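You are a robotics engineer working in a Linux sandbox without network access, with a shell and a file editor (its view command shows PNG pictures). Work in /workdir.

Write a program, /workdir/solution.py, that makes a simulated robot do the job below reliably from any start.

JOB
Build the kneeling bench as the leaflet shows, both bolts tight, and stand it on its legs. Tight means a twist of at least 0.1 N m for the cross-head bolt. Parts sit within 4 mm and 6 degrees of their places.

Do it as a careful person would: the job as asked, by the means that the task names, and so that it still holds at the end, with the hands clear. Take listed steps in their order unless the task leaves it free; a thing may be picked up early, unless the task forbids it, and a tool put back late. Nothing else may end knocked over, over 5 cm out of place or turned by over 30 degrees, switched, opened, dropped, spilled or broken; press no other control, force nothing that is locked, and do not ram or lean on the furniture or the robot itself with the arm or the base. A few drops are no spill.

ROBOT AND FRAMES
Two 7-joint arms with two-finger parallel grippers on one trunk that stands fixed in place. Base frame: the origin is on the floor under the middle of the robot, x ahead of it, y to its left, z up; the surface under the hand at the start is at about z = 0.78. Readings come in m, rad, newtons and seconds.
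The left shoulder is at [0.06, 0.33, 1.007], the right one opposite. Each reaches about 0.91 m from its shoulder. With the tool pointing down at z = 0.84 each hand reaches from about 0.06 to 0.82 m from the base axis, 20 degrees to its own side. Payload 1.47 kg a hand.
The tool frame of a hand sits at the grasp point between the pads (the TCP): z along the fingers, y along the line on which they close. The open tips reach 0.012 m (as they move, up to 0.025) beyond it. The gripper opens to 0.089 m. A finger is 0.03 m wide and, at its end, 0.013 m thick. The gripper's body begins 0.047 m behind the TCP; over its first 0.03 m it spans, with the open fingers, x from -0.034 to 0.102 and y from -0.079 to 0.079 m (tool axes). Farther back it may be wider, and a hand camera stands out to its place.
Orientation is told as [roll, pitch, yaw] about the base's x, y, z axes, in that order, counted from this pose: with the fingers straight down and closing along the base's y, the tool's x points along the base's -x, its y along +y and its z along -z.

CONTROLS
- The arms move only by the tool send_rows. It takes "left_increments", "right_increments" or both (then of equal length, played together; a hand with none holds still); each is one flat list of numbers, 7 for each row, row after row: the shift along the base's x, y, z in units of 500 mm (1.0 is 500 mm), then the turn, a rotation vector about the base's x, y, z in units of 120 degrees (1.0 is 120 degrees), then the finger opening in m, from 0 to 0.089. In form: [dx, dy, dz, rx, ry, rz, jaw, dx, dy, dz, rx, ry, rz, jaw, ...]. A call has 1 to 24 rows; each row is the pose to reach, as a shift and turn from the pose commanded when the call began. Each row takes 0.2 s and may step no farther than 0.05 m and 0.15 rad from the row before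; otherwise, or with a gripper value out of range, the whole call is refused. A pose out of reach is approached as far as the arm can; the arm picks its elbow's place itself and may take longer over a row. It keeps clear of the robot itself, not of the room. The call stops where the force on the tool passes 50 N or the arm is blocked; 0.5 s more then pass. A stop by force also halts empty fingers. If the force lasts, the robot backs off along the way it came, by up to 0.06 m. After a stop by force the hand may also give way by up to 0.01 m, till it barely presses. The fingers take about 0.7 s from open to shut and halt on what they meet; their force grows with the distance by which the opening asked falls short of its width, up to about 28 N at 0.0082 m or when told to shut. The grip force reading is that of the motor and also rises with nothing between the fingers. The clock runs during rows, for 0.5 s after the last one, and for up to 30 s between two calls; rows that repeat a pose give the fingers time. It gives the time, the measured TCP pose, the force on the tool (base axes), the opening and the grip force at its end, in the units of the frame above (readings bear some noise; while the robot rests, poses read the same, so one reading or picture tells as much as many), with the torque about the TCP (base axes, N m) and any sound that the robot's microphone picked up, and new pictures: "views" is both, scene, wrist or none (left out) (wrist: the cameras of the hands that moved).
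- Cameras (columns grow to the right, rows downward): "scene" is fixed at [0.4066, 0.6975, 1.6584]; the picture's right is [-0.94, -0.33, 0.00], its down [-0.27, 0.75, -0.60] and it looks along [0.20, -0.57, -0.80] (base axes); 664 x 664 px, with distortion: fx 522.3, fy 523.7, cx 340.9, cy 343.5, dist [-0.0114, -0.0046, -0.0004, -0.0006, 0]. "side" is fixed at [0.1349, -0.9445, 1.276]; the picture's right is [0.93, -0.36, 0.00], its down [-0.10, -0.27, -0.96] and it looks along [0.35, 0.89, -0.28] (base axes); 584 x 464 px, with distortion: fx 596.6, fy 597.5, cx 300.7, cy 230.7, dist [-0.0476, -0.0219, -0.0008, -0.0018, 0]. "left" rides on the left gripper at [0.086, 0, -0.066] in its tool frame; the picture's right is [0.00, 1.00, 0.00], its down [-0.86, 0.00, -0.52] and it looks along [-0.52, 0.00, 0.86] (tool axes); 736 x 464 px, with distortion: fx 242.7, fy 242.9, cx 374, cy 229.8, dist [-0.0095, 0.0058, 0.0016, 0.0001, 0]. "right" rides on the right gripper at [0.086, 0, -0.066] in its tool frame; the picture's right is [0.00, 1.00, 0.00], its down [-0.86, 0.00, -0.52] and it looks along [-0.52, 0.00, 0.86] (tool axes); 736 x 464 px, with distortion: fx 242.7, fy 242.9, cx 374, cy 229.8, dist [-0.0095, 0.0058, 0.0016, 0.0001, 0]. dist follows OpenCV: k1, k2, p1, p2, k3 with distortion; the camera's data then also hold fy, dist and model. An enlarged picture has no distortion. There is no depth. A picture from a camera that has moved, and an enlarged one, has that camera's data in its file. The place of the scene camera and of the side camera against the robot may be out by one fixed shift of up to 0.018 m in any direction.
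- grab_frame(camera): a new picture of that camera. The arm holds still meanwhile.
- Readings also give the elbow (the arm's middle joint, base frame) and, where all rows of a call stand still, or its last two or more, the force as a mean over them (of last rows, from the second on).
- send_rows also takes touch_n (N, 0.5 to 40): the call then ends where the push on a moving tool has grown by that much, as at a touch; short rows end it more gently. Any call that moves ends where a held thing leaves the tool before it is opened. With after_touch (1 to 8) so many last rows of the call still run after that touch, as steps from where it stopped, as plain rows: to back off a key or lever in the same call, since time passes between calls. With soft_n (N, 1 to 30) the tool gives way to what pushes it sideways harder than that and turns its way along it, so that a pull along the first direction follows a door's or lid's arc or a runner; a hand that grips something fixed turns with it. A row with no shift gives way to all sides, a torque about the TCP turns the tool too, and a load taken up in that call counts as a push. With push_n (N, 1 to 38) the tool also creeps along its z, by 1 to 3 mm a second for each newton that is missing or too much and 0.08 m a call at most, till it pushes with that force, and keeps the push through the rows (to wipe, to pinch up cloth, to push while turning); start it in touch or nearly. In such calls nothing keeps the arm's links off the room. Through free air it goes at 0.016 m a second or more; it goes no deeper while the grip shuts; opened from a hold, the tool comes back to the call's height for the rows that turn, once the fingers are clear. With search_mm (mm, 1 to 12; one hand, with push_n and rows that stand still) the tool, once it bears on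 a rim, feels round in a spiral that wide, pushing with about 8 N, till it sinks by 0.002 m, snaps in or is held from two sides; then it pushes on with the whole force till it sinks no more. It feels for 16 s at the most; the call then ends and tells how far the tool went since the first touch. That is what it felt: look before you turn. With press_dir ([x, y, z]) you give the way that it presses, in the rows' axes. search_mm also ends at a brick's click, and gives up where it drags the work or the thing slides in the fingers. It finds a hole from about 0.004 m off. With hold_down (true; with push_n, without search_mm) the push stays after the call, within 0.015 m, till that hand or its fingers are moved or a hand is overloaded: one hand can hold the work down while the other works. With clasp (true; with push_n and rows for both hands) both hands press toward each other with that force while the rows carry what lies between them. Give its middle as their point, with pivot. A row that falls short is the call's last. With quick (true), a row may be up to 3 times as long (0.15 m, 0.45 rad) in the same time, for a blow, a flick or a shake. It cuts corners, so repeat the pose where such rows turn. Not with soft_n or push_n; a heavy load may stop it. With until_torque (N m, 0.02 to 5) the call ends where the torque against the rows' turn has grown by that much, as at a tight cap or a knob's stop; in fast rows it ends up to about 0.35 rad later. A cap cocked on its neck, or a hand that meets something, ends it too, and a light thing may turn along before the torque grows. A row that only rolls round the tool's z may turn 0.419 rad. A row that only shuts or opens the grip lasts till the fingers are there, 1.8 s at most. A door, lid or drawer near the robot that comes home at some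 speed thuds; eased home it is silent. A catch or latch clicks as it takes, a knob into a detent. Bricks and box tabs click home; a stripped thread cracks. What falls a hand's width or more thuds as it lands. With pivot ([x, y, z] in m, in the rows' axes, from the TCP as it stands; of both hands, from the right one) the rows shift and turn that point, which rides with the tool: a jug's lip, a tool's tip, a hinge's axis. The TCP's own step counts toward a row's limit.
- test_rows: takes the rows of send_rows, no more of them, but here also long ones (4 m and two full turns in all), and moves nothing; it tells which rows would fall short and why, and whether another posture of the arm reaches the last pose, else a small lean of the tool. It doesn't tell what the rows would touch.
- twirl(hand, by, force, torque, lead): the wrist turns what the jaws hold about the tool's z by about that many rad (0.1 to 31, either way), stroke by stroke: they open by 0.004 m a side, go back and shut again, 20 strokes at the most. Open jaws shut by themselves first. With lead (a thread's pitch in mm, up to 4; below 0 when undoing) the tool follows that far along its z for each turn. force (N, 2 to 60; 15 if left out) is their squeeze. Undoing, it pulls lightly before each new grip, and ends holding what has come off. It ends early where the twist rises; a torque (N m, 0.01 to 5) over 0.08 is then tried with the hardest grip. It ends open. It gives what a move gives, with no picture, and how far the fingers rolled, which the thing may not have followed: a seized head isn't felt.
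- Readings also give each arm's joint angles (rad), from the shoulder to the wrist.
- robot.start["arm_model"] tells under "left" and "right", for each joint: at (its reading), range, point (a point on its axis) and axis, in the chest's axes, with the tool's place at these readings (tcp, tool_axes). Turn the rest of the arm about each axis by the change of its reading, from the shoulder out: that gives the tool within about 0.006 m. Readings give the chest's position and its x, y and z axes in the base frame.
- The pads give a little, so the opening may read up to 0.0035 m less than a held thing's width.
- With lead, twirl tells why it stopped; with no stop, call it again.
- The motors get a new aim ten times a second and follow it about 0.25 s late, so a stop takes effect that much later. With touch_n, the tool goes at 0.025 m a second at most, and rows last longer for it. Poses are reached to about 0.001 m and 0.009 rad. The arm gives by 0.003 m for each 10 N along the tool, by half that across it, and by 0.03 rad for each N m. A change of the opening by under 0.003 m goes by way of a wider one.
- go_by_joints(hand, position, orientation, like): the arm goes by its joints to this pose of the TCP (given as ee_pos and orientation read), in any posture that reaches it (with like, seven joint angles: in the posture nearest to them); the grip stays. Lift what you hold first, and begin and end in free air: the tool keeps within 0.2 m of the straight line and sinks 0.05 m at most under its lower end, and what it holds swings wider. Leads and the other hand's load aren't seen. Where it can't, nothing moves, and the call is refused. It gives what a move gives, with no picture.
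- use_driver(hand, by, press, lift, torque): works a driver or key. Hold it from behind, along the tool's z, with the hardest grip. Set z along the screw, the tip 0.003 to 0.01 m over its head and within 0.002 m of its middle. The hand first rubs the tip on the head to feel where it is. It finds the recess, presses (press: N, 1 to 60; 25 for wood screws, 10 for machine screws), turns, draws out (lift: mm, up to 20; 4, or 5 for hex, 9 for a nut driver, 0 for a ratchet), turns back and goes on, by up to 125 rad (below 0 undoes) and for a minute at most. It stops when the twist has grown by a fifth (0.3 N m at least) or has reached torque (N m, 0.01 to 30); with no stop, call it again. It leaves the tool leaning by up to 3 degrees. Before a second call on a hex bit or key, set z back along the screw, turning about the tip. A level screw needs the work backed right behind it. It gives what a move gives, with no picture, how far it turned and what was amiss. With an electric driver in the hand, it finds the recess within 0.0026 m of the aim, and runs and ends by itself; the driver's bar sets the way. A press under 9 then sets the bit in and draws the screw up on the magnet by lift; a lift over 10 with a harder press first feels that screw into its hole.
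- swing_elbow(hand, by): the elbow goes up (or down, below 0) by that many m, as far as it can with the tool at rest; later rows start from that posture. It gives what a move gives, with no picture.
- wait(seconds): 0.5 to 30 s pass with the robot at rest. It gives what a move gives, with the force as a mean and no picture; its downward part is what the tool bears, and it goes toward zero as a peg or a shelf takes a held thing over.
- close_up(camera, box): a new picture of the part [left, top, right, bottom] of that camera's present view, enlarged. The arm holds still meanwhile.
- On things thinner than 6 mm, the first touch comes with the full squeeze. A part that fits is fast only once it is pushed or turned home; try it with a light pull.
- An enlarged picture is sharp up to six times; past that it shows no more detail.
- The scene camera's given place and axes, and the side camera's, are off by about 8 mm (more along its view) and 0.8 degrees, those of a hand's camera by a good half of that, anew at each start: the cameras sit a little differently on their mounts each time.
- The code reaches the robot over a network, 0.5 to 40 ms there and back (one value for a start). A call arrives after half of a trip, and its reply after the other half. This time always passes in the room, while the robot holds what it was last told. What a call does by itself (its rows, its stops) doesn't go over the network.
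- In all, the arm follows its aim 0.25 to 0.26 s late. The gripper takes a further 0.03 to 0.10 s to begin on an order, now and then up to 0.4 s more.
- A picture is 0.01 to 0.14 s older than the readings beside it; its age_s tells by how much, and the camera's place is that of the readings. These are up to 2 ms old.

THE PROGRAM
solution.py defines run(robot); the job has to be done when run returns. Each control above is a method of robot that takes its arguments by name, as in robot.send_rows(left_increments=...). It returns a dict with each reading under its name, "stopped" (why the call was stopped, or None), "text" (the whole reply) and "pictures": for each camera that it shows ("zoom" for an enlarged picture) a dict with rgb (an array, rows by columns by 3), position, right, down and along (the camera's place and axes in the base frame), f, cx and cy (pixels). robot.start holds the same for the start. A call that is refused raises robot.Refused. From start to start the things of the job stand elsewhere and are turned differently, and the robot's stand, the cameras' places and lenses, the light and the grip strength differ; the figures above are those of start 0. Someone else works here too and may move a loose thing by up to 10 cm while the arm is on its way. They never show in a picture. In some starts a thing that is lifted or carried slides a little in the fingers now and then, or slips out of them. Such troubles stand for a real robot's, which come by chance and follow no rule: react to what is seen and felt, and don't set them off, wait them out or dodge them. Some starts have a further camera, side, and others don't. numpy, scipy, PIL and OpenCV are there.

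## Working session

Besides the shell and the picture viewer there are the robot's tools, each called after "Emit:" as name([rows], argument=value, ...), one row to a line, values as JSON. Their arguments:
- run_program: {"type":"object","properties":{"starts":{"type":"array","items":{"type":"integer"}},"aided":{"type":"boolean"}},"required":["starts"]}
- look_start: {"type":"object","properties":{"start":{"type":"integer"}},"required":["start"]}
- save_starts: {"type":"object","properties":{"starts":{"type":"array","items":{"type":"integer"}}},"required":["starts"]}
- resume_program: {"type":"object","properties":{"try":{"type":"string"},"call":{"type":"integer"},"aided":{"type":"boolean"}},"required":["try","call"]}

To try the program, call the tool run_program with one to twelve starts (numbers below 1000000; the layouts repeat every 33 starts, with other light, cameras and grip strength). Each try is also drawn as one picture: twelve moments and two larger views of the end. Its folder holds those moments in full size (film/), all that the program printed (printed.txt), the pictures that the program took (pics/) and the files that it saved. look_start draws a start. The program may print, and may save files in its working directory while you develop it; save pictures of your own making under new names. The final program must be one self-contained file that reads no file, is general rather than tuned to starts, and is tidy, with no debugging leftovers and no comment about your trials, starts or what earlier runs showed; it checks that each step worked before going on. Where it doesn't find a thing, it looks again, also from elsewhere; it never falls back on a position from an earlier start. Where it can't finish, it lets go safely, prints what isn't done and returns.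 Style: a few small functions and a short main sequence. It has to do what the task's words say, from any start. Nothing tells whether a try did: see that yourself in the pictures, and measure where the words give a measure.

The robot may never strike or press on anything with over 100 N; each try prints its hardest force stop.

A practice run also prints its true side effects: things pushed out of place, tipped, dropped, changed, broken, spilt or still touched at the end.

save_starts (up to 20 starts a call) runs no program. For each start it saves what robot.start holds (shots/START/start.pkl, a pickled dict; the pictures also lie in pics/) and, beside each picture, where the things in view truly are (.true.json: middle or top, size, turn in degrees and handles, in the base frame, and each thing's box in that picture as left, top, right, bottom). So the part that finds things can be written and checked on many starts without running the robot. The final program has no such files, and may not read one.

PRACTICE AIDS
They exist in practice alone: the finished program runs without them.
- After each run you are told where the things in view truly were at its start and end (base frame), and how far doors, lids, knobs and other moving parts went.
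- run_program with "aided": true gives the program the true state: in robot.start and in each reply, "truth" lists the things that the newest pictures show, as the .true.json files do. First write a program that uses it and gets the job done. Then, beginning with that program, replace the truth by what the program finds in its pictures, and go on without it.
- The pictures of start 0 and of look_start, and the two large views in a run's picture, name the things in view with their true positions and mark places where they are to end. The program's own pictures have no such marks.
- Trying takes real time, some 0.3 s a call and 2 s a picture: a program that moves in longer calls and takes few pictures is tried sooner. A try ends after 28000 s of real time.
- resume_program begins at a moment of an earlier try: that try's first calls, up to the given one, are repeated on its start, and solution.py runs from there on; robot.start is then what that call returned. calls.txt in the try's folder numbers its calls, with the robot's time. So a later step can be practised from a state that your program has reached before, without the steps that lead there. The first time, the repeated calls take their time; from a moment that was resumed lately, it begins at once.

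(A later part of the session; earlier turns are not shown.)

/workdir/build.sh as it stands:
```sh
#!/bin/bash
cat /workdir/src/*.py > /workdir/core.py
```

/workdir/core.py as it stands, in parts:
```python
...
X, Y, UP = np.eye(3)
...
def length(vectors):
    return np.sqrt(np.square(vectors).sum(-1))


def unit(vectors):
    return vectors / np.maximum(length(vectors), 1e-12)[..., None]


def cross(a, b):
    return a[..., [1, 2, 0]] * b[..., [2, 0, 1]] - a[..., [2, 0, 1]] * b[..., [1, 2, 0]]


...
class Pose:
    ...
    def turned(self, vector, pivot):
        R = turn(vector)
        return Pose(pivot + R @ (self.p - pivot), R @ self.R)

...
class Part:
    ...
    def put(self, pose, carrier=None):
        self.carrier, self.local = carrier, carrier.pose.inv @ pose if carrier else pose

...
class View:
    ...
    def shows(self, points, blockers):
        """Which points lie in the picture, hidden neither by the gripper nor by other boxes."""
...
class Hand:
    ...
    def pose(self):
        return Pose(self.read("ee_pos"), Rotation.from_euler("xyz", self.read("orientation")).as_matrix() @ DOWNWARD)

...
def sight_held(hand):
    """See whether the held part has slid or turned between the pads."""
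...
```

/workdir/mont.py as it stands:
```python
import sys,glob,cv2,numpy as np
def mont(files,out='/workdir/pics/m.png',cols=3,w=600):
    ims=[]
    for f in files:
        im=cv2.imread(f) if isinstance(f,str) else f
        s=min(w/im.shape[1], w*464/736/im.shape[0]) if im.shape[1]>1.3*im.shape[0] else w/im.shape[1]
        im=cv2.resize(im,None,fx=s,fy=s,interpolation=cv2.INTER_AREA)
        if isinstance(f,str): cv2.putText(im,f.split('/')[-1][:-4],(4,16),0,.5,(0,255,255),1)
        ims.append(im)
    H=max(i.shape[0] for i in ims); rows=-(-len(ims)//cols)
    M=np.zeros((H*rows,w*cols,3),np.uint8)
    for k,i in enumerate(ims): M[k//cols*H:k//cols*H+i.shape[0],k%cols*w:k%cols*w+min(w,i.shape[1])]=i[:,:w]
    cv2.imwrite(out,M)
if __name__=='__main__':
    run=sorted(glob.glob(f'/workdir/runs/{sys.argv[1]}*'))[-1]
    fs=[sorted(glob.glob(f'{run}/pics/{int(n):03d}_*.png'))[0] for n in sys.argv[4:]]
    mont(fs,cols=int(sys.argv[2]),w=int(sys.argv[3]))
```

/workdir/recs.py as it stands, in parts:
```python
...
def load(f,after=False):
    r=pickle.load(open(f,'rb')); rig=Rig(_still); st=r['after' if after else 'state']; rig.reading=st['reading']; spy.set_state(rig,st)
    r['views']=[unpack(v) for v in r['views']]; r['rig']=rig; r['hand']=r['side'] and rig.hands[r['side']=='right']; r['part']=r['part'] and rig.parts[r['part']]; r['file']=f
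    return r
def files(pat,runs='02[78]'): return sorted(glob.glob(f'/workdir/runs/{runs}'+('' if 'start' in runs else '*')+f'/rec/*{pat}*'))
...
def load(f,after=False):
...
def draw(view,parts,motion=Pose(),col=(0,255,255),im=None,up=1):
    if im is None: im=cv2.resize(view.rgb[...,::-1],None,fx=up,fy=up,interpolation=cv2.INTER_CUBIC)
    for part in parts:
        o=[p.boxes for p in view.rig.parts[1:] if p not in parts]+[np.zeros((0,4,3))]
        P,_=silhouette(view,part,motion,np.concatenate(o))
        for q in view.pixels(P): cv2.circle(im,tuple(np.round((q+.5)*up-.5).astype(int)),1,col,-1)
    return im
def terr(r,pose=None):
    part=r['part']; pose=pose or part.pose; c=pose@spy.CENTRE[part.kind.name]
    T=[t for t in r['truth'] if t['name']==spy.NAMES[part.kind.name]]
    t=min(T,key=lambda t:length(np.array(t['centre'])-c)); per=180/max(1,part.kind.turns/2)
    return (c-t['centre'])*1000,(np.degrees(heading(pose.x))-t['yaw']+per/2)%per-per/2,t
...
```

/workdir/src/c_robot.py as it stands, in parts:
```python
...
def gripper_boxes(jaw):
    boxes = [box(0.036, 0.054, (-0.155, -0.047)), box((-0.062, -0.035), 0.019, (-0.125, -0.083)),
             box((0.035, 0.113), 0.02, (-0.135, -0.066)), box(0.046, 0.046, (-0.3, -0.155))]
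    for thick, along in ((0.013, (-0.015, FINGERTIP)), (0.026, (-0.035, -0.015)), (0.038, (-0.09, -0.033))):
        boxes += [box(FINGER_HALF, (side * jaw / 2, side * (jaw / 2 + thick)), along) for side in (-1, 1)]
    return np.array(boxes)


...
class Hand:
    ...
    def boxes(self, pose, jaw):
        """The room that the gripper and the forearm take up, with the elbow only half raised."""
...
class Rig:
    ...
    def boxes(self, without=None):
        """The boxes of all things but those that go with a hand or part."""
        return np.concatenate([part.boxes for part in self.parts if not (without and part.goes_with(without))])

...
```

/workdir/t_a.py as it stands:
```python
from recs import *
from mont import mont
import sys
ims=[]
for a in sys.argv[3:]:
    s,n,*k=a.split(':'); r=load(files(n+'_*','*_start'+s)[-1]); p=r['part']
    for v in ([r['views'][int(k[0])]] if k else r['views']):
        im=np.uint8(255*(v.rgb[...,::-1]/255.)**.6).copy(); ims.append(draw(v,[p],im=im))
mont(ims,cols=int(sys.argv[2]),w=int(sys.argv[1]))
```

```bash
cd /workdir; grep -h "held locking" runs/03[45]*/log.txt | cut -c1-150 | awk '{$1="";$2=""; print}' | head -60; grep -n "#1[5-9]\|#2[0-9]\|PRINT" runs/035_start40/log.txt | cut -c1-170; python t_a.py 700 2 40:016 40:018
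```

```text
  #16 held locking bar moved 2.3 err [ 1.7 -0.6 0.1] yaw 2.0/2.0 tilt 0.8/0 q [0.71, 0.79]
  #18 held locking bar moved 0.4 err [ 1.4 -1.6 0.5] yaw -17.5/-17.0 tilt 0.8/1 q [0.78, 0.82]
  #20 held locking bar moved 1.0 err [-0.5 0.4 0.1] yaw -17.3/-17.0 tilt 0.3/0 q [0.65, 0.76]
  #21 held locking bar moved 0.4 err [ 0.4 -1.1 0.5] yaw 96.6/97.0 tilt 0.6/0 q [0.71, 0.76]
  #18 held locking bar moved 0.0 err [0.4 0.1 0.2] yaw -42.3/-42.0 tilt 0.2/0 q [0.73, 0.7]
  #33 held locking bar moved 0.0 err [-0.2 -0.5 0.2] yaw -1.8/-2.0 tilt 0.3/0 q [0.75, 0.76]
  #35 held locking bar moved 0.0 err [ 0.7 0.2 -0.4] yaw -22.2/-22.0 tilt 0.2/0 q [0.79, 0.79]
  #37 held locking bar moved 0.8 err [ 0.2 0.9 -0.1] yaw -22.1/-22.0 tilt 0.3/0 q [0.73, 0.78]
  #38 held locking bar moved 0.0 err [-0.7 -0.2 0.4] yaw 92.1/92.0 tilt 0.2/1 q [0.77, 0.79]
  #16 held locking bar moved 0.0 err [-0.2 -0.7 0.3] yaw 1.0/1.0 tilt 0.1/0 q [0.73, 0.74]
  #18 held locking bar moved 0.0 err [ 0.2 -0.5 0.3] yaw -27.2/-27.0 tilt 0.2/0 q [0.77, 0.78]
  #20 held locking bar moved 0.6 err [-0.4 0.6 0.4] yaw -27.0/-27.0 tilt 0.1/0 q [0.75, 0.77]
  #21 held locking bar moved 0.5 err [-0. -0.3 0.7] yaw 87.2/87.0 tilt 0.2/0 q [0.71, 0.74]
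  #16 held locking bar moved 1.7 err [ 1.2 -0.3 -0.2] yaw 2.1/2.0 tilt 0.9/0 q [0.73, 0.78]
  #18 held locking bar moved 0.0 err [ 2.3 -0.5 -0.2] yaw -17.4/-17.0 tilt 0.1/1 q [0.82, 0.82]
  #20 held locking bar moved 0.4 err [-0.1 -0. 0.3] yaw -17.1/-17.0 tilt 0.4/0 q [0.78, 0.8]
  #21 held locking bar moved 0.6 err [ 0. -0.5 -0.3] yaw 96.5/96.0 tilt 0.1/0 q [0.73, 0.77]
  #16 held locking bar moved 0.0 err [-0.2 0.4 -0.1] yaw -42.3/-42.0 tilt 0.1/0 q [0.71, 0.72]
  #18 held locking bar moved 0.0 err [ 0.3 0.3 -0.7] yaw -71.9/-72.0 tilt 0.4/0 q [0.72, 0.74]
  #20 held locking bar moved 0.5 err [-0.4 1. -0.3] yaw -74.1/-74.0 tilt 0.1/0 q [0.74, 0.77]
  #21 held locking bar moved 0.0 err [-0.1 -0.9 0.3] yaw 40.0/40.0 tilt 0.2/0 q [0.76, 0.75]
  #16 held locking bar moved 0.0 err [-0.8 -0.9 -0.3] yaw -1.9/-2.0 tilt 0.4/0 q [0.74, 0.76]
  #18 held locking bar moved 0.0 err [-0.7 -0.4 -0.7] yaw -22.2/-22.0 tilt 0.2/0 q [0.79, 0.79]
  #20 held locking bar moved 0.4 err [-1.1 0.3 0.5] yaw -22.2/-22.0 tilt 0.1/0 q [0.76, 0.8]
  #21 held locking bar moved 0.0 err [-0.4 -0.5 0.2] yaw 91.7/92.0 tilt 0.2/0 q [0.78, 0.79]
  #16 held locking bar moved 0.6 err [ 0.6 -0.6 0.2] yaw -0.7/-1.0 tilt 0.5/0 q [0.63, 0.68]
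  #18 held locking bar moved 1.2 err [ 0.2 -0.2 2. ] yaw -33.2/-33.0 tilt 0.8/1 q [0.76, 0.79]
  #20 held locking bar moved 1.4 err [-1.2 -0.5 0.1] yaw -33.6/-33.0 tilt 0.1/0 q [0.61, 0.77]
  #21 held locking bar moved 0.4 err [ 0.3 -1.1 -0.3] yaw 89.0/89.0 tilt 0.3/0 q [0.73, 0.78]
  #16 held locking bar moved 0.2 err [0.7 0.6 0.3] yaw -3.4/-3.0 tilt 0.2/0 q [0.72, 0.75]
  #21 held locking bar moved 1.0 err [-0.2 -0.2 -0.1] yaw 0.2/0.0 tilt 0.2/0 q [0.7, 0.73]
  #23 held locking bar moved 0.7 err [ 0.5 -0.1 0.3] yaw -30.8/-31.0 tilt 0.5/0 q [0.73, 0.77]
  #25 held locking bar moved 0.0 err [-0.4 0.2 0.2] yaw -30.7/-31.0 tilt 0.2/0 q [0.78, 0.79]
  #26 held locking bar moved 0.0 err [ 0.2 -0.9 0.4] yaw 92.1/92.0 tilt 0.2/1 q [0.74, 0.75]
  #16 held locking bar moved 0.5 err [-0.1 0. 0.1] yaw -1.1/-1.0 tilt 0.4/0 q [0.69, 0.72]
  #18 held locking bar moved 0.2 err [-0.3 0.1 0. ] yaw -42.0/-42.0 tilt 0.2/0 q [0.81, 0.83]
  #20 held locking bar moved 0.5 err [-0.5 0.1 0.6] yaw -41.9/-42.0 tilt 0.2/0 q [0.76, 0.8]
  #21 held locking bar moved 0.4 err [-0.1 -0.5 -0. ] yaw 89.3/89.0 tilt 0.4/0 q [0.72, 0.78]
  #16 held locking bar moved 0.0 err [ 0.4 -0. -0.8] yaw -179.4/1.0 tilt 0.5/0 q [0.69, 0.69]
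  #18 held locking bar moved 0.0 err [-0.2 -0.1 -1. ] yaw 142.7/-37.0 tilt 0.3/1 q [0.75, 0.76]
  #20 held locking bar moved 0.0 err [-1.3 0.1 0.3] yaw -37.7/-37.0 tilt 0.3/0 q [0.79, 0.81]
  #21 held locking bar moved 0.7 err [ 0.9 -0.8 0.2] yaw 85.6/86.0 tilt 0.3/0 q [0.72, 0.77]
  #21 held locking bar moved 0.0 err [-0.4 0.5 -0.5] yaw 38.7/38.0 tilt 0.5/0 q [0.77, 0.78]
  #23 held locking bar moved 0.0 err [ 0.1 0.3 -0.9] yaw -24.3/-25.0 tilt 0.5/1 q [0.81, 0.82]
  #25 held locking bar moved 0.0 err [-0.8 0.2 0.8] yaw -24.4/-24.0 tilt 0.4/0 q [0.76, 0.77]
  #26 held locking bar moved 0.3 err [-0.2 -0.9 0.4] yaw 89.8/90.0 tilt 0.0/0 q [0.72, 0.76]
  #16 held locking bar moved 0.0 err [0.2 0. 0.2] yaw -2.1/-2.0 tilt 0.2/0 q [0.76, 0.77]
  #18 held locking bar moved 9.9 err [ 2.2 -0.6 0.5] yaw -1.1/-1.0 tilt 6.2/6 q [0.63, 0.79]
  #20 held locking bar moved 0.0 err [ 1. -0.5 0.6] yaw -1.0/-1.0 tilt 0.1/0 q [0.79, 0.8]
  #22 held locking bar moved 1.3 err [-0.7 -0.2 -0. ] yaw -1.1/-1.0 tilt 0.4/0 q [0.66, 0.79]
  #23 held locking bar moved 4.5 err [-0.1 -3. 9.3] yaw 88.9/89.0 tilt 2.1/2 q [0.51, 0.64]
  #16 held locking bar moved 0.0 err [-0. 0. -0.1] yaw 1.0/1.0 tilt 0.5/0 q [0.71, 0.69]
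  #18 held locking bar moved 0.0 err [ 0.1 -0.2 -0.7] yaw -27.2/-27.0 tilt 0.1/0 q [0.78, 0.79]
  #20 held locking bar moved 1.3 err [-1.4 0.7 0.5] yaw -26.8/-27.0 tilt 0.3/0 q [0.69, 0.77]
  #21 held locking bar moved 0.9 err [ 0. -1.4 -0. ] yaw 86.7/87.0 tilt 0.4/0 q [0.7, 0.74]
46:138 216.9 #15 sight locking bar moved 0.9 err [-0.4  0.2  0. ] yaw -2.1/-2.0 tilt 0.0/0 q [0.84] 
49:145 225.3 #16 held locking bar moved 0.0 err [0.2 0.  0.2] yaw -2.1/-2.0 tilt 0.2/0 q [0.76, 0.77] 
50:151 236.4 #17 seat seat moved 0.0 err [ 0.3 -0.2  0. ] yaw 88.9/-91.0 tilt 0.0/0 q [0.73] 
51:153 236.4 #18 held locking bar moved 9.9 err [ 2.2 -0.6  0.5] yaw -1.1/-1.0 tilt 6.2/6 q [0.63, 0.79] 
52:158 239.3 #19 seat seat moved 0.0 err [ 0.3 -0.2  0. ] yaw 88.9/-91.0 tilt 0.0/0 q [0.75] 
53:160 239.3 #20 held locking bar moved 0.0 err [ 1.  -0.5  0.6] yaw -1.0/-1.0 tilt 0.1/0 q [0.79, 0.8] 
57:169 260.9 #21 sight locking bar moved 1.5 err [-0.2  0.2  0. ] yaw -0.9/-1.0 tilt 0.0/0 q [0.82] 
60:176 269.0 #22 held locking bar moved 1.3 err [-0.7 -0.2 -0. ] yaw -1.1/-1.0 tilt 0.4/0 q [0.66, 0.79] 
61:183 295.6 #23 held locking bar moved 4.5 err [-0.1 -3.   9.3] yaw 88.9/89.0 tilt 2.1/2 q [0.51, 0.64] 
82:236 357.5 #24 seat seat moved 5.4 err [-0.9  0.2  0. ] yaw 88.9/-91.0 tilt 0.0/0 q [0.79] 
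83:236 357.5 #25 inspect locking bar moved 3.7 err [-0.7  0.7  0.2] yaw 88.9/89.0 tilt 2.9/3 q [0.8] fitted
84:236 357.5 #25 inspect seat moved 5.4 err [-0.9  0.2  0. ] yaw 88.9/-91.0 tilt 0.0/0 q [0.8] 
107:292 421.1 #26 seat seat moved 8.8 err [0.3 0.9 0. ] yaw 88.9/-91.0 tilt 0.0/0 q [0.74] 
108:292 421.1 #27 inspect locking bar moved 6.4 err [ 0.4 -1.3  4. ] yaw 88.6/89.0 tilt 0.0/2 q [0.8] fitted
109:292 421.1 #27 inspect seat moved 8.8 err [0.3 0.9 0. ] yaw 88.9/-91.0 tilt 0.0/0 q [0.8] 
129:356 486.2 PRINT Trouble with fitting the locking bar: the locking bar does not go in
135:386 593.8 #28 locate locking bar moved 141.4 err [-111.9   79.1  -26. ] yaw 90.4/89.0 tilt 0.0/2 q [0.21, 0.16, 0.2, 0.18, 0.18, 0.28] 
137:386 593.8 PRINT Trouble with fitting the locking bar: the locking bar is not to be seen
141:410 690.4 #29 locate locking bar moved 129.7 err [-112.5  208.8  -26. ] yaw 90.3/89.0 tilt 0.0/2 q [0.24, 0.2, 0.2, 0.19, 0.18, 0.22] 
143:410 690.4 PRINT Trouble with fitting the locking bar: the locking bar is not to be seen
149:430 779.0 PRINT Trouble with fitting the locking bar: the locking bar is not to be seen
```

View /workdir/pics/m.png

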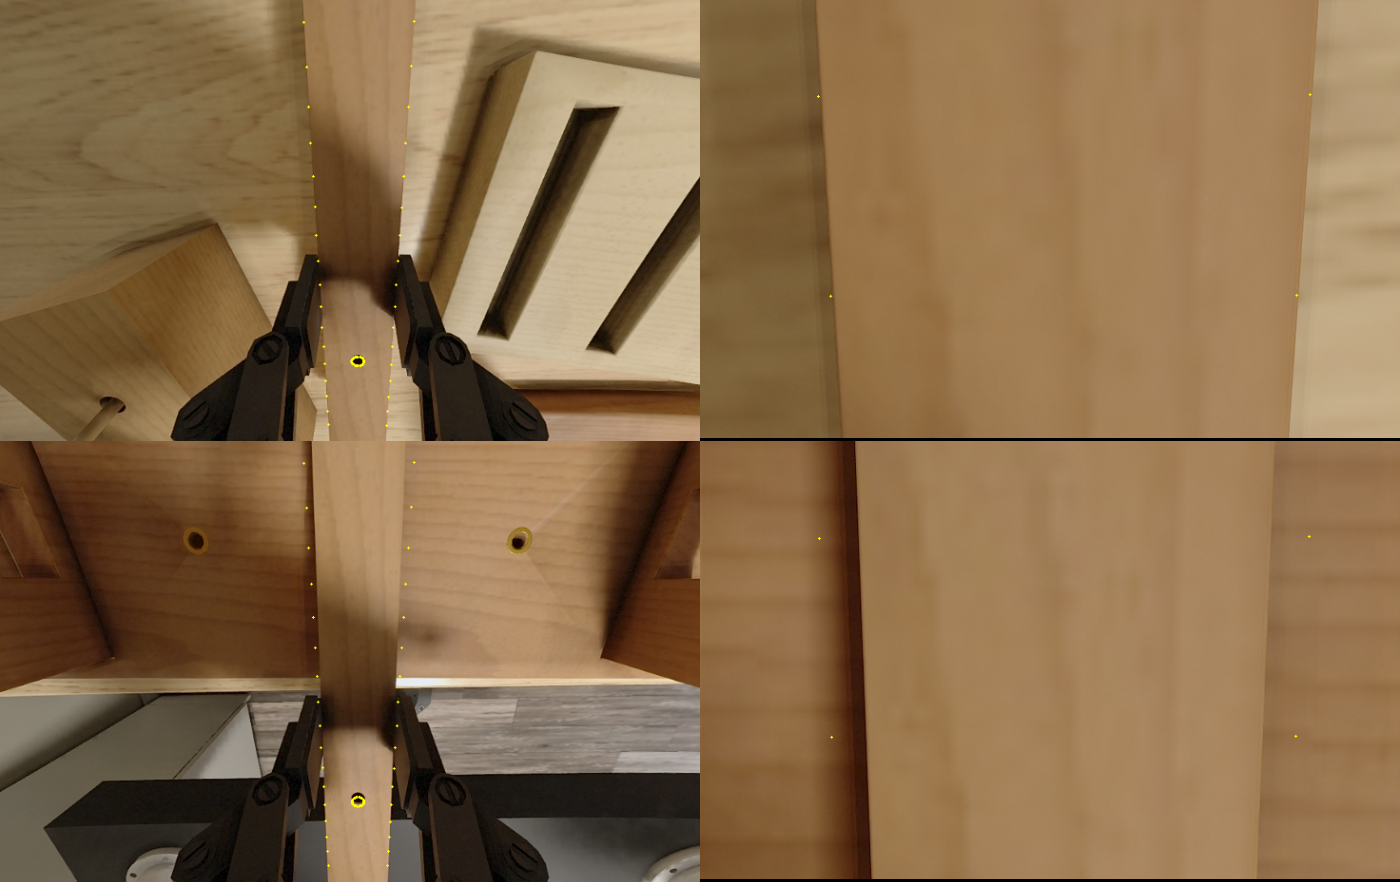

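```bash
cd /workdir; python - <<'E'
from recs import *
from mont import mont
ims=[]
f=files('023_*','035_start40')[0]
r=load(f); ra=load(f,True); p=r['part']; print(terr(r),terr(ra)[:2]); 
for v,va in zip(r['views'],ra['views']):
    im=np.uint8(255*(v.rgb[...,::-1]/255.)**.6).copy(); im=draw(v,[p],im=im); ims.append(draw(va,[ra['part']],im=im,col=(255,0,255)))
mont(ims,cols=2,w=736)
print(r['hand'].pose.p,p.local.p,ra['part'].local.p,r['hand'].opening)
E
sed -n 61,106p runs/035_start40/log.txt | cut -c1-150
```

```text
(array([-0.04,  0.04,  5.92]), np.float64(-0.12849907331307975), {'name': 'locking bar', 'centre': [0.441, -0.279, 0.815], 'size': [0.366, 0.036, 0.018], 'yaw': 89.0, 'tilt': 2, 'foot_top_z': [0.8, 0.831]}) (array([-0.11, -2.99,  9.28]), np.float64(-0.12131771016194648))
[ 0.44 -0.38  0.84] [-0.1   0.    0.04] [-0.1   0.    0.04] 0.036
183 295.6 #23 held locking bar moved 4.5 err [-0.1 -3.   9.3] yaw 88.9/89.0 tilt 2.1/2 q [0.51, 0.64] 
184 298.7      r {'touch_n': 5.0} [0.4385, -0.3619, 0.8413] F [0.2, -2.5, -0.3] M [0.15, 0.01, 0.02] jaw 0.036
185 300.0      r {'touch_n': 2.5} [0.4381, -0.3597, 0.8404] F [-1.3, 0.5, 0.4] M [0.24, 0.02, 0.1] jaw 0.036 stopped in row 4 (right hand): touch; the
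188 302.8      r {'touch_n': 2.5} [0.4377, -0.3578, 0.8412] F [0.0, -0.3, -1.6] M [-0.17, 0.02, 0.0] jaw 0.036 stopped in row 4 (right hand): touch; t
191 305.5      r {'touch_n': 2.5} [0.4387, -0.3582, 0.8388] F [0.7, -1.1, -1.1] M [-0.15, -0.02, 0.01] jaw 0.036 stopped in row 4 (right hand): touch;
195 309.1      r {'touch_n': 2.5} [0.4378, -0.3576, 0.8421] F [0.0, 0.0, -0.7] M [-0.09, 0.02, 0.06] jaw 0.036 stopped in row 5 (right hand): touch; t
199 312.6      r {'touch_n': 2.5} [0.4407, -0.3579, 0.8394] F [-0.3, 0.0, -0.8] M [-0.12, -0.03, 0.04] jaw 0.036 stopped in row 5 (right hand): touch;
202 315.6      r {'touch_n': 2.5} [0.4364, -0.3575, 0.8416] F [0.2, -1.1, -0.5] M [-0.08, 0.01, 0.02] jaw 0.036 stopped in row 5 (right hand): touch; 
206 319.1      r {'touch_n': 2.5} [0.4414, -0.3575, 0.8389] F [-0.5, -1.2, -0.7] M [-0.08, 0.01, 0.0] jaw 0.036 stopped in row 5 (right hand): touch; 
210 322.6      r {'touch_n': 2.5} [0.4367, -0.3572, 0.839] F [0.2, -0.1, -1.1] M [-0.07, -0.02, -0.02] jaw 0.036 stopped in row 4 (right hand): touch;
213 325.5      r {'touch_n': 2.5} [0.4406, -0.3565, 0.843] F [0.1, -0.8, -1.7] M [-0.15, 0.01, 0.0] jaw 0.036 stopped in row 5 (right hand): touch; th
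216 328.4      r {'touch_n': 2.5} [0.4364, -0.3564, 0.8426] F [0.1, -0.6, -0.8] M [-0.09, 0.0, 0.05] jaw 0.036 stopped in row 5 (right hand): touch; t
219 331.3      r {'touch_n': 2.5} [0.4393, -0.3566, 0.8366] F [0.6, -1.0, -1.2] M [-0.05, -0.01, -0.01] jaw 0.036 stopped in row 5 (right hand): touch
223 335.3      r {'touch_n': 2.5} [0.4383, -0.3516, 0.8436] F [-0.5, -0.4, -1.9] M [-0.12, 0.03, -0.02] jaw 0.036
224 336.2      r {'touch_n': 3.75} [0.439, -0.3438, 0.8436] F [0.3, -0.7, -0.2] M [-0.14, -0.02, -0.19] jaw 0.036
224 336.2 insert right [ 0.439  -0.3438  0.8436] lean 0.16 roll -1.4 q7 1.3 jaw 0.036
225 341.6      r {'touch_n': 3} [0.4401, -0.2315, 0.8424] F [0.0, 0.1, -0.8] M [-0.06, -0.05, -0.17] jaw 0.036
226 345.9      r {'touch_n': 3} [0.4428, -0.1484, 0.8406] F [-1.0, 1.0, 0.4] M [0.03, 0.0, 0.0] jaw 0.036 stopped in row 19 (right hand): touch; the c
227 347.4      r {'touch_n': 3} [0.4425, -0.1413, 0.8412] F [-0.7, -0.5, 1.7] M [0.1, -0.03, 0.02] jaw 0.036 stopped in row 2 (right hand): touch; the
228 348.1      r {'touch_n': 3} [0.4428, -0.1414, 0.841] F [-0.8, 1.0, 4.8] M [0.26, -0.04, 0.1] jaw 0.036
230 351.1 let_go right seat [ 0.4428 -0.142   0.8997] lean 0.15 roll -2.0 q7 1.9 jaw 0.0454
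236 357.5 #24 seat seat moved 5.4 err [-0.9  0.2  0. ] yaw 88.9/-91.0 tilt 0.0/0 q [0.79] 
236 357.5 #25 inspect locking bar moved 3.7 err [-0.7  0.7  0.2] yaw 88.9/89.0 tilt 2.9/3 q [0.8] fitted
236 357.5 #25 inspect seat moved 5.4 err [-0.9  0.2  0. ] yaw 88.9/-91.0 tilt 0.0/0 q [0.8] 
240 368.9      r {'touch_n': 6} [0.4445, 0.0139, 0.8358] F [0.0, -0.1, 0.0] M [0.02, -0.02, -0.03] jaw 0.0454
242 371.0 close_on right locking bar [0.4449 0.0157 0.835 ] lean 0.05 roll 0.8 q7 -0.6 jaw 0.0358
245 377.4      r {'touch_n': 3} [0.4489, 0.1114, 0.8398] F [0.1, 0.8, -0.6] M [0.13, 0.0, 0.01] jaw 0.0358
246 378.1      r {'touch_n': 5.0} [0.4475, 0.1163, 0.8398] F [0.5, -0.5, -1.0] M [0.07, 0.01, 0.02] jaw 0.0358
248 379.7      r {'touch_n': 2.5} [0.4469, 0.1144, 0.8399] F [-0.7, 1.1, -0.7] M [0.02, -0.03, 0.13] jaw 0.0358 stopped in row 2 (right hand): touch; 
250 381.6      r {'touch_n': 2.5} [0.4467, 0.1191, 0.8401] F [-0.3, -0.2, 0.6] M [0.3, -0.03, 0.05] jaw 0.0358 stopped in row 4 (right hand): touch; t
254 384.7      r {'touch_n': 2.5} [0.4478, 0.1168, 0.8399] F [0.4, 0.7, 1.7] M [-0.32, 0.03, 0.01] jaw 0.0358 stopped in row 2 (right hand): touch; th
257 387.9      r {'touch_n': 2.5} [0.4477, 0.1236, 0.8408] F [-0.1, -0.7, -1.1] M [0.07, 0.0, -0.05] jaw 0.0358 stopped in row 6 (right hand): touch; 
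258 388.8      r {'touch_n': 3.75} [0.4476, 0.1238, 0.8404] F [-0.2, -0.2, -1.2] M [0.03, 0.01, 0.0] jaw 0.0358 stopped in row 2 (right hand): touch; 
262 393.0      r {'touch_n': 2.5} [0.4489, 0.1256, 0.8398] F [0.2, 0.0, 2.0] M [-0.28, 0.0, -0.04] jaw 0.0358 stopped in row 6 (right hand): touch; th
263 393.9      r {'touch_n': 3.75} [0.4489, 0.126, 0.8399] F [-0.9, 0.6, 0.6] M [-0.31, 0.03, -0.15] jaw 0.0358 stopped in row 2 (right hand): touch; 
266 396.4      r {'touch_n': 2.5} [0.4456, 0.1166, 0.8399] F [0.1, 1.5, 0.7] M [-0.24, 0.02, 0.06] jaw 0.0358 stopped in row 3 (right hand): touch; th
270 399.5      r {'touch_n': 2.5} [0.4484, 0.1147, 0.8397] F [0.1, -1.2, 1.5] M [0.11, 0.05, -0.03] jaw 0.0358 stopped in row 3 (right hand): touch; t
274 402.4      r {'touch_n': 2.5} [0.4455, 0.1162, 0.8396] F [-0.6, 0.0, 1.0] M [-0.29, 0.01, -0.01] jaw 0.0358 stopped in row 2 (right hand): touch; 
277 405.7      r {'touch_n': 2.5} [0.4497, 0.1257, 0.8416] F [-0.1, -0.3, -2.9] M [0.24, -0.01, 0.01] jaw 0.0358
278 406.8      r {'touch_n': 3.75} [0.4502, 0.1289, 0.8406] F [-0.8, -0.2, -1.6] M [0.1, 0.02, 0.04] jaw 0.0358 stopped in row 2 (right hand): touch; 
278 406.8 insert right [0.4502 0.1289 0.8406] lean 0.00 roll 0.7 q7 -0.5 jaw 0.0358
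279 407.8      r {'touch_n': 3} [0.4498, 0.1295, 0.8406] F [-0.4, 0.1, -0.4] M [0.04, -0.01, 0.01] jaw 0.0358 stopped in row 1 (right hand): touch; th
280 408.7      r {'touch_n': 3} [0.4495, 0.1298, 0.8407] F [-0.9, 0.4, -0.5] M [0.01, 0.02, 0.03] jaw 0.0358 stopped in row 1 (right hand): touch; the
281 409.7      r {'touch_n': 3} [0.4492, 0.1299, 0.8402] F [0.0, 0.0, -0.8] M [0.06, 0.0, 0.03] jaw 0.0358 stopped in row 1 (right hand): touch; the c
282 410.6      r {'touch_n': 3} [0.4489, 0.1299, 0.8399] F [-0.9, -1.1, -1.6] M [0.08, -0.05, 0.01] jaw 0.0358 stopped in row 1 (right hand): touch; t
286 414.8 let_go right seat [0.4471 0.1349 0.8983] lean 0.00 roll 0.7 q7 -0.5 jaw 0.0467
```

View /workdir/pics/m.png

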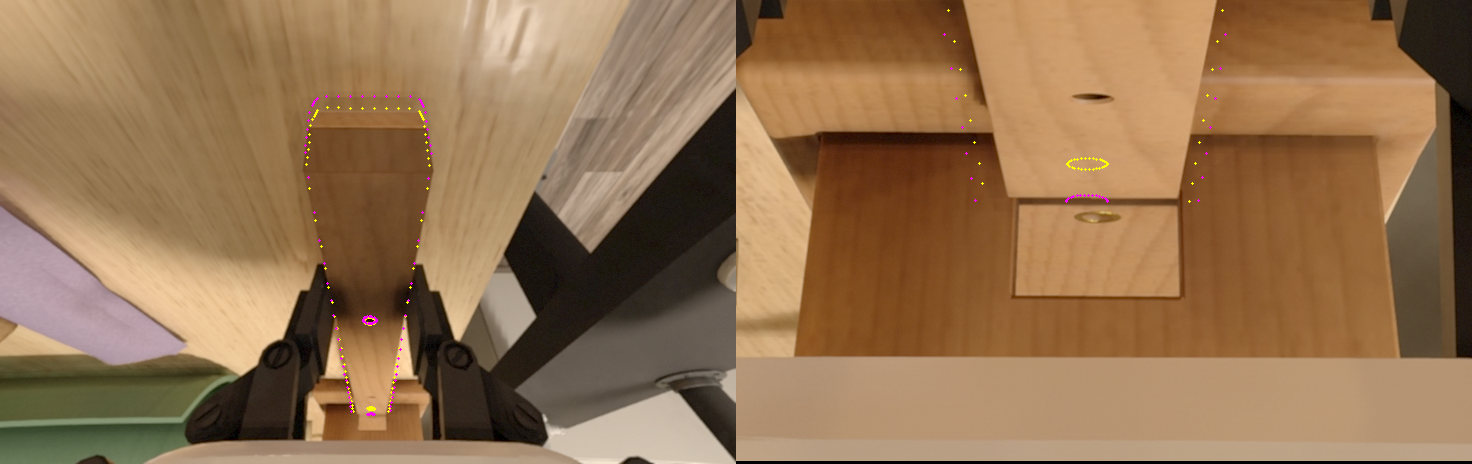

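```bash
cd /workdir; grep -n "#21" runs/035_start19/log.txt | head -1; awk '/#21 held/{f=1} f{print; n++} n>22{exit}' runs/035_start19/log.txt | cut -c1-140; python - <<'E'
from recs import *
from mont import mont
r=load(files('023_*','035_start40')[0]); h=r['hand']; v=r['views'][0]
im=np.uint8(255*(v.rgb[...,::-1]/255.)**.5).copy()
yy,xx=np.mgrid[0:464:4,0:736:4]; d=np.stack([(xx-v.centre[0])/v.f[0],(yy-v.centre[1])/v.f[1],np.ones_like(xx)],-1)
P=v.camera@(unit(d)*.4); ok=v.shows(P,np.zeros((0,4,3)))
for x,y in zip(xx[~ok],yy[~ok]): im[y,x]=(0,0,255)
mont([cv2.resize(im,None,fx=1.5,fy=1.5)],cols=1,w=1104)
for px in ((368,440),(368,437),(200,447)):
    d=np.array([(px[0]-v.centre[0])/v.f[0],(px[1]-v.centre[1])/v.f[1],1]); ray=h.pose.R.T@v.camera.R@d; c=h.pose.inv@v.camera.p
    print(px,c,[(c+ray*(x-c[0])/ray[0])*1000 for x in(.036,.03)])
E
```

```text
61:167 274.9 #21 held locking bar moved 0.0 err [-0.1 -0.9  0.3] yaw 40.0/40.0 tilt 0.2/0 q [0.76, 0.75] 
167 274.9 #21 held locking bar moved 0.0 err [-0.1 -0.9  0.3] yaw 40.0/40.0 tilt 0.2/0 q [0.76, 0.75] 
168 277.4      r {'touch_n': 5.0} [0.1042, -0.6251, 0.8417] F [-0.1, -0.9, -0.9] M [-0.09, 0.09, 0.0] jaw 0.0362
171 280.2      r {'touch_n': 2.5} [0.1079, -0.6226, 0.843] F [-1.4, -0.3, -1.0] M [-0.03, 0.13, 0.04] jaw 0.0362 stopped in row 4 (right han
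175 283.8      r {'touch_n': 2.5} [0.1084, -0.6225, 0.8429] F [-0.2, -0.1, -0.6] M [-0.08, 0.12, 0.02] jaw 0.0362 stopped in row 5 (right ha
179 287.6      r {'touch_n': 2.5} [0.1094, -0.6215, 0.8415] F [-0.3, -0.1, -1.3] M [-0.1, 0.12, 0.02] jaw 0.0362 stopped in row 5 (right han
183 291.4      r {'touch_n': 2.5} [0.1093, -0.6209, 0.8439] F [-0.3, -0.9, -1.5] M [-0.11, 0.09, 0.0] jaw 0.0362 stopped in row 6 (right han
187 295.2      r {'touch_n': 2.5} [0.1106, -0.6229, 0.8414] F [0.2, -0.4, -1.4] M [-0.1, 0.09, -0.03] jaw 0.0362 stopped in row 6 (right han
190 298.4      r {'touch_n': 2.5} [0.1089, -0.6193, 0.8423] F [0.6, -0.4, -0.6] M [-0.09, 0.1, 0.01] jaw 0.0362 stopped in row 6 (right hand
193 301.4      r {'touch_n': 2.5} [0.1117, -0.623, 0.8394] F [0.3, 1.2, -1.3] M [-0.04, 0.08, 0.01] jaw 0.0362 stopped in row 5 (right hand)
197 305.2      r {'touch_n': 2.5} [0.1082, -0.6194, 0.8408] F [-1.1, 0.5, -1.3] M [-0.06, 0.09, 0.01] jaw 0.0362 stopped in row 6 (right han
201 309.2      r {'touch_n': 2.5} [0.1133, -0.6236, 0.8426] F [-0.5, 0.5, -0.4] M [-0.09, 0.08, 0.01] jaw 0.0362 stopped in row 6 (right han
202 310.3      r {'touch_n': 3.75} [0.1144, -0.6231, 0.8428] F [-0.1, -0.3, -1.6] M [-0.08, 0.14, 0.02] jaw 0.0362 stopped in row 3 (right h
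206 314.7      r {'touch_n': 2.5} [0.1102, -0.6167, 0.8431] F [0.3, -0.6, -0.3] M [0.01, 0.05, -0.01] jaw 0.0362 stopped in row 6 (right han
207 315.6      r {'touch_n': 3.75} [0.1159, -0.6129, 0.8439] F [-3.6, -3.0, -0.4] M [-0.02, 0.07, 0.09] jaw 0.0362
207 315.6 insert right [ 0.1159 -0.6129  0.8439] lean 0.18 roll -0.9 q7 1.2 jaw 0.0362
208 318.1      r {'touch_n': 3} [0.143, -0.5889, 0.8434] F [0.4, -0.7, -0.8] M [-0.07, 0.05, 0.02] jaw 0.0362 stopped in row 10 (right hand)
209 319.3      r {'touch_n': 3} [0.1463, -0.5869, 0.8433] F [-1.0, 0.7, -1.6] M [-0.05, 0.08, -0.02] jaw 0.0362 stopped in row 3 (right hand
210 320.5      r {'touch_n': 3} [0.1496, -0.5846, 0.8434] F [-0.1, 0.2, -2.3] M [-0.09, 0.11, 0.0] jaw 0.0362 stopped in row 3 (right hand):
211 321.7      r {'touch_n': 3} [0.1518, -0.5824, 0.8429] F [0.1, -0.5, -1.9] M [-0.08, 0.09, 0.0] jaw 0.0362 stopped in row 3 (right hand):
213 324.3 let_go right seat [ 0.1515 -0.5821  0.9032] lean 0.18 roll -1.0 q7 1.4 jaw 0.0454
225 336.8 #22 locate seat moved 62.6 err [0.5 0.  0. ] yaw 40.8/-139.0 tilt 0.0/0 q [0.19, 0.19, 0.21, 0.21, 0.21, 0.36] 
225 336.8 #23 seat seat moved 62.6 err [0.5 0.  0. ] yaw 40.8/-139.0 tilt 0.0/0 q [0.43] 
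231 370.5 #24 seat seat moved 0.4 err [ 0. -0.  0.] yaw 40.8/-139.0 tilt 0.0/0 q [0.74] 
(368, 440) [ 0.09  0.   -0.07] [array([ 36.  ,   0.89, -50.76]), array([ 30.  ,   0.81, -48.79])]
(368, 437) [ 0.09  0.   -0.07] [array([ 36.  ,   0.88, -50.35]), array([ 30.  ,   0.8 , -48.33])]
(200, 447) [ 0.09  0.   -0.07] [array([ 36.  , -27.06, -51.69]), array([ 30.  , -30.37, -49.82])]
```

View /workdir/pics/m.png

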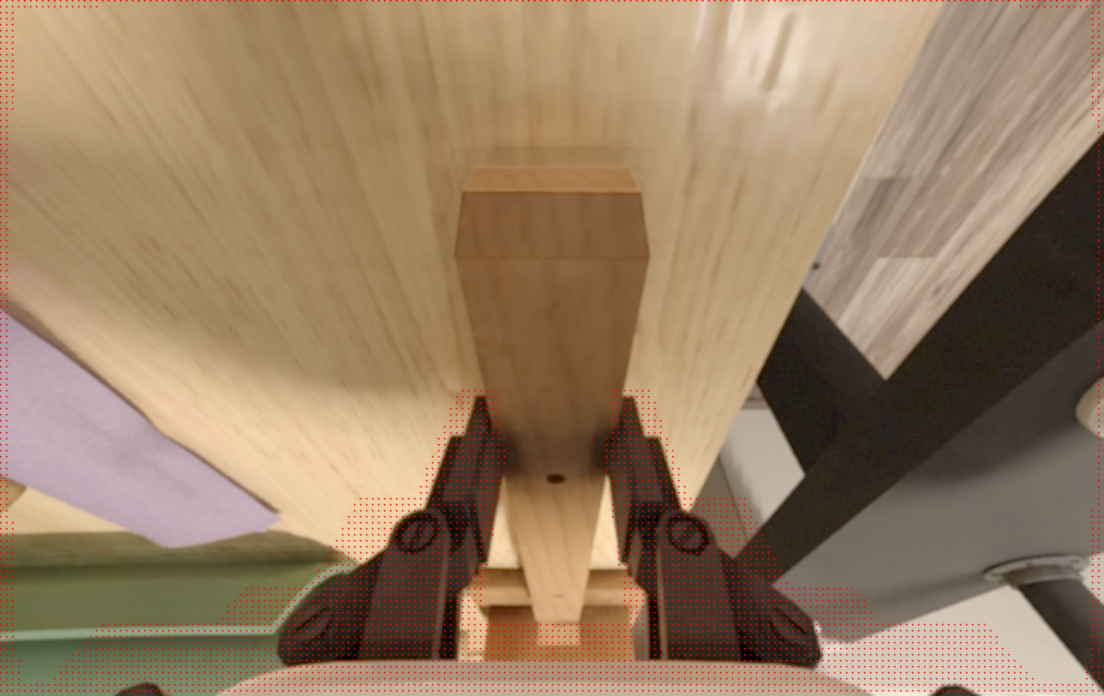

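```bash
cd /workdir; cat > t_held.py <<'E'
from recs import *
import sys,time,collections
kind,n=sys.argv[1],int(sys.argv[2]); rng=np.random.default_rng(1); res=[]; t0=time.time()
F=files('held_'+kind,'03[45]')
if kind=='bar': F=[f for f in F if abs(load(f,True)['part'].local.inv.p[0]+.1)<.012]
for f in F[::max(1,len(F)//n)]:
    r=load(f,True); h,p=r['hand'],r['part']
    if not h.held or len(r['views'])!=2: continue
    try: e=terr(r)[0]
    except ValueError: continue
    if length(e)>2.6: continue
    ref=p.pose; tool=h.pose; pads=tool@(.012*UP); ac,dn,pt=p.kind.slip
    for k in range(3):
        V=[copy for copy in r['views']]
        for v in V: v.in_front=h.boxes(h.pose,h.opening)
        h.look=lambda *a,V=V:V.pop(0)
        s=(0,1,1)[k]; a=rng.uniform(-.8,.8)*pt*s; d=rng.uniform(0,.7)*dn*s; c=rng.uniform(-.5,.5)*ac*s
        p.put(ref.turned(tool.y*a,pads)+(ref.z*d+c*unit(cross(tool.y,ref.z))),h)
        try: sight_held(h); ok=''
        except Trouble: ok='lost'
        er=(p.pose@p.kind.lead-ref@p.kind.lead)*1000; res.append((k>0,length(er)))
        if length(er)>3.5 or ok: print(f[14:26],f.split('/')[-1][:3],f'a {a:.2f} d {d*1000:.0f} c {c*1000:.0f}',er,ok)
res=np.array(res)
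for s in(0,1): x=res[res[:,0]==s,1]; print(kind,'slid' if s else 'still',len(x),np.percentile(x,[50,90,100]))
print('s/fit',(time.time()-t0)/len(res))
E
export OMP_NUM_THREADS=1; sed -i 's/box(0.036, 0.054, (-0.155, -0.047))/box(0.036, 0.054, (-0.155, -0.0505))/' src/c_robot.py; ./build.sh; (python t_held.py bar 20 > /tmp/a.txt &  python t_held.py leg 20 > /tmp/b.txt; wait); cat /tmp/a.txt /tmp/b.txt
```

```text
034_start18/ 020 a 0.11 d 2 c -0 [ -2.82   0.94 -28.89] 
034_start18/ 021 a -0.04 d 4 c -1 [ 0.44 -3.8  30.21] 
034_start3/r 037 a 0.11 d 4 c 0 [-7.55  3.06  1.09] 
034_start3/r 038 a 0.07 d 3 c 3 [ 0.01 -0.23  5.58] 
034_start6/r 021 a -0.08 d 5 c 1 [-0.05 -0.93 24.52] lost
035_start18/ 021 a -0.07 d 4 c 2 [ 0.09 -0.99 26.8 ] 
035_start18/ 021 a 0.11 d 1 c -0 [-0.43  3.59 27.57] 
035_start19/ 020 a -0.11 d 4 c 3 [ 0.34 -1.19 25.01] 
035_start19/ 021 a 0.08 d 0 c 2 [-2.89 -2.31 29.7 ] 
035_start19/ 021 a -0.08 d 2 c -1 [ 0.58  0.6  30.42] 
035_start3/r 020 a -0.09 d 4 c -1 [-6.44  2.63 21.5 ] 
035_start33/ 020 a -0.10 d 1 c 2 [ 0.69 -0.46 24.82] 
035_start35/ 020 a 0.11 d 2 c -1 [-2.23  2.   24.35] 
035_start35/ 021 a -0.07 d 2 c -2 [-0.14 -3.89 31.  ] 
035_start37/ 020 a -0.07 d 6 c 2 [ -0.6    0.38 -18.37] 
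035_start38/ 026 a -0.03 d 4 c -3 [-0.02 -5.6  28.41] 
035_start6/r 021 a -0.08 d 3 c -2 [-0.37 -3.35 26.29] 
bar still 25 [0.   0.28 2.22]
bar slid 50 [ 0.91 28.96 31.24]
s/fit 0.3926551342010498
034_start18/ 004 a 0.00 d 0 c -0 [ 3.58 -0.22 -1.75] 
034_start18/ 004 a 0.14 d 7 c -1 [ 3.59 -0.22 -1.95] 
034_start18/ 004 a 0.10 d 9 c 1 [ 3.46 -0.21 -1.87] 
034_start3/r 027 a -0.14 d 13 c 5 [-20.7   -0.71  -3.45] 
034_start6/r 034 a 0.12 d 18 c -0 [ -6.7    0.36 -14.53] 
035_start18/ 006 a 0.00 d 0 c -0 [ 4.03  0.47 -1.49] 
035_start18/ 006 a 0.15 d 3 c -0 [ 4.02  0.46 -1.48] 
035_start19/ 004 a 0.00 d 0 c 0 [ 2.34 -2.31 -2.24] 
035_start19/ 004 a 0.10 d 19 c 2 [ 25.42 -24.99  12.82] 
035_start19/ 012 a -0.11 d 8 c -3 [-2.12  2.33 -2.92] 
035_start33/ 006 a 0.12 d 13 c 5 [-0.46  0.01 11.36] 
035_start33/ 006 a -0.05 d 11 c -5 [ 1.26 -0.01 10.61] 
035_start34/ 004 a -0.14 d 5 c 4 [ 4.49 -0.12 -4.63] 
035_start34/ 004 a 0.06 d 3 c -2 [ 4.54 -0.12 -4.95] 
035_start37/ 006 a 0.06 d 11 c -6 [-8.06  0.65  4.56] 
035_start38/ 004 a 0.09 d 11 c -5 [18.12  0.95  6.37] lost
035_start38/ 004 a 0.15 d 8 c -3 [-4.65 -0.23  3.11] 
035_start38/ 012 a 0.11 d 8 c 7 [-3.72  0.06 15.96] 
035_start40/ 010 a -0.06 d 8 c 7 [ 4.23 -0.84  0.39] 
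035_start40/ 010 a -0.10 d 21 c 4 [-12.87   2.55  -0.52] 
035_start6/r 006 a -0.00 d 20 c -3 [-7.1   0.52 27.99] 
leg still 20 [0.   3.98 4.32]
leg slid 40 [ 3.32 16.67 37.88]
s/fit 0.21591856082280478
```

```bash
cd /workdir; grep -H " held " runs/03[2-5]*/log.txt | awk '{for(i=1;i<=NF;i++) if($i=="moved" && $(i+1)>2.4) print}' | sed 's/runs\///; s/\/log.txt:[0-9 ]*\.[0-9]//' | cut -c1-140; python t_a.py 520 3 18:004 18:006 33:006 2>&1 | tail -1
```

```text
034_start3 #27 held leg moved 12.1 err [-0.3  0.2 -0.6] yaw 92.0/-88.0 tilt 0.2/0 q [0.55, 0.73] 
034_start6 #34 held leg moved 16.4 err [ 0.  -0.6  0.9] yaw 86.9/-93.0 tilt 0.1/0 q [0.64, 0.82] 
035_start18 #37 held bolt moved 2.7 err [-1.1  0.2 -0.7] yaw 7.0/-148.0 tilt 5.4/5 q [0.7, 0.81] 
035_start3 #52 held electric driver moved 2.9 err [-0.2  0.1  0.7] yaw -30.0/-30.0 tilt 2.1/1 q [0.63, 0.78] 
035_start33 #45 held electric driver moved 6.2 err [0.5 0.4 1.7] yaw -0.1/0.0 tilt 2.1/1 q [0.55, 0.75] 
035_start33 #51 held electric driver moved 3.4 err [ 0.1 -0.4  0.5] yaw 0.0/0.0 tilt 1.7/0 q [0.62, 0.75] 
035_start35 #45 held electric driver moved 5.9 err [0.  0.3 0.8] yaw -30.1/-30.0 tilt 2.7/1 q [0.53, 0.77] 
035_start35 #51 held electric driver moved 5.9 err [0.2 0.4 0.2] yaw -29.9/-30.0 tilt 2.7/1 q [0.52, 0.75] 
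035_start37 #51 held electric driver moved 3.9 err [0.3 0.1 1.4] yaw -0.0/0.0 tilt 1.9/1 q [0.66, 0.79] 
035_start38 #52 held electric driver moved 12.6 err [ 0.6 -0.3  1.7] yaw 0.2/0.0 tilt 0.3/0 q [0.5, 0.76] 
035_start38 #60 held electric driver moved 4.6 err [0.6 0.  2.8] yaw 0.1/0.0 tilt 1.2/1 q [0.66, 0.74] 
035_start40 #18 held locking bar moved 9.9 err [ 2.2 -0.6  0.5] yaw -1.1/-1.0 tilt 6.2/6 q [0.63, 0.79] 
035_start40 #23 held locking bar moved 4.5 err [-0.1 -3.   9.3] yaw 88.9/89.0 tilt 2.1/2 q [0.51, 0.64] 
035_start6 #45 held electric driver moved 2.9 err [-0.1  0.4  0.6] yaw -15.1/-15.0 tilt 1.5/1 q [0.63, 0.79] 
```

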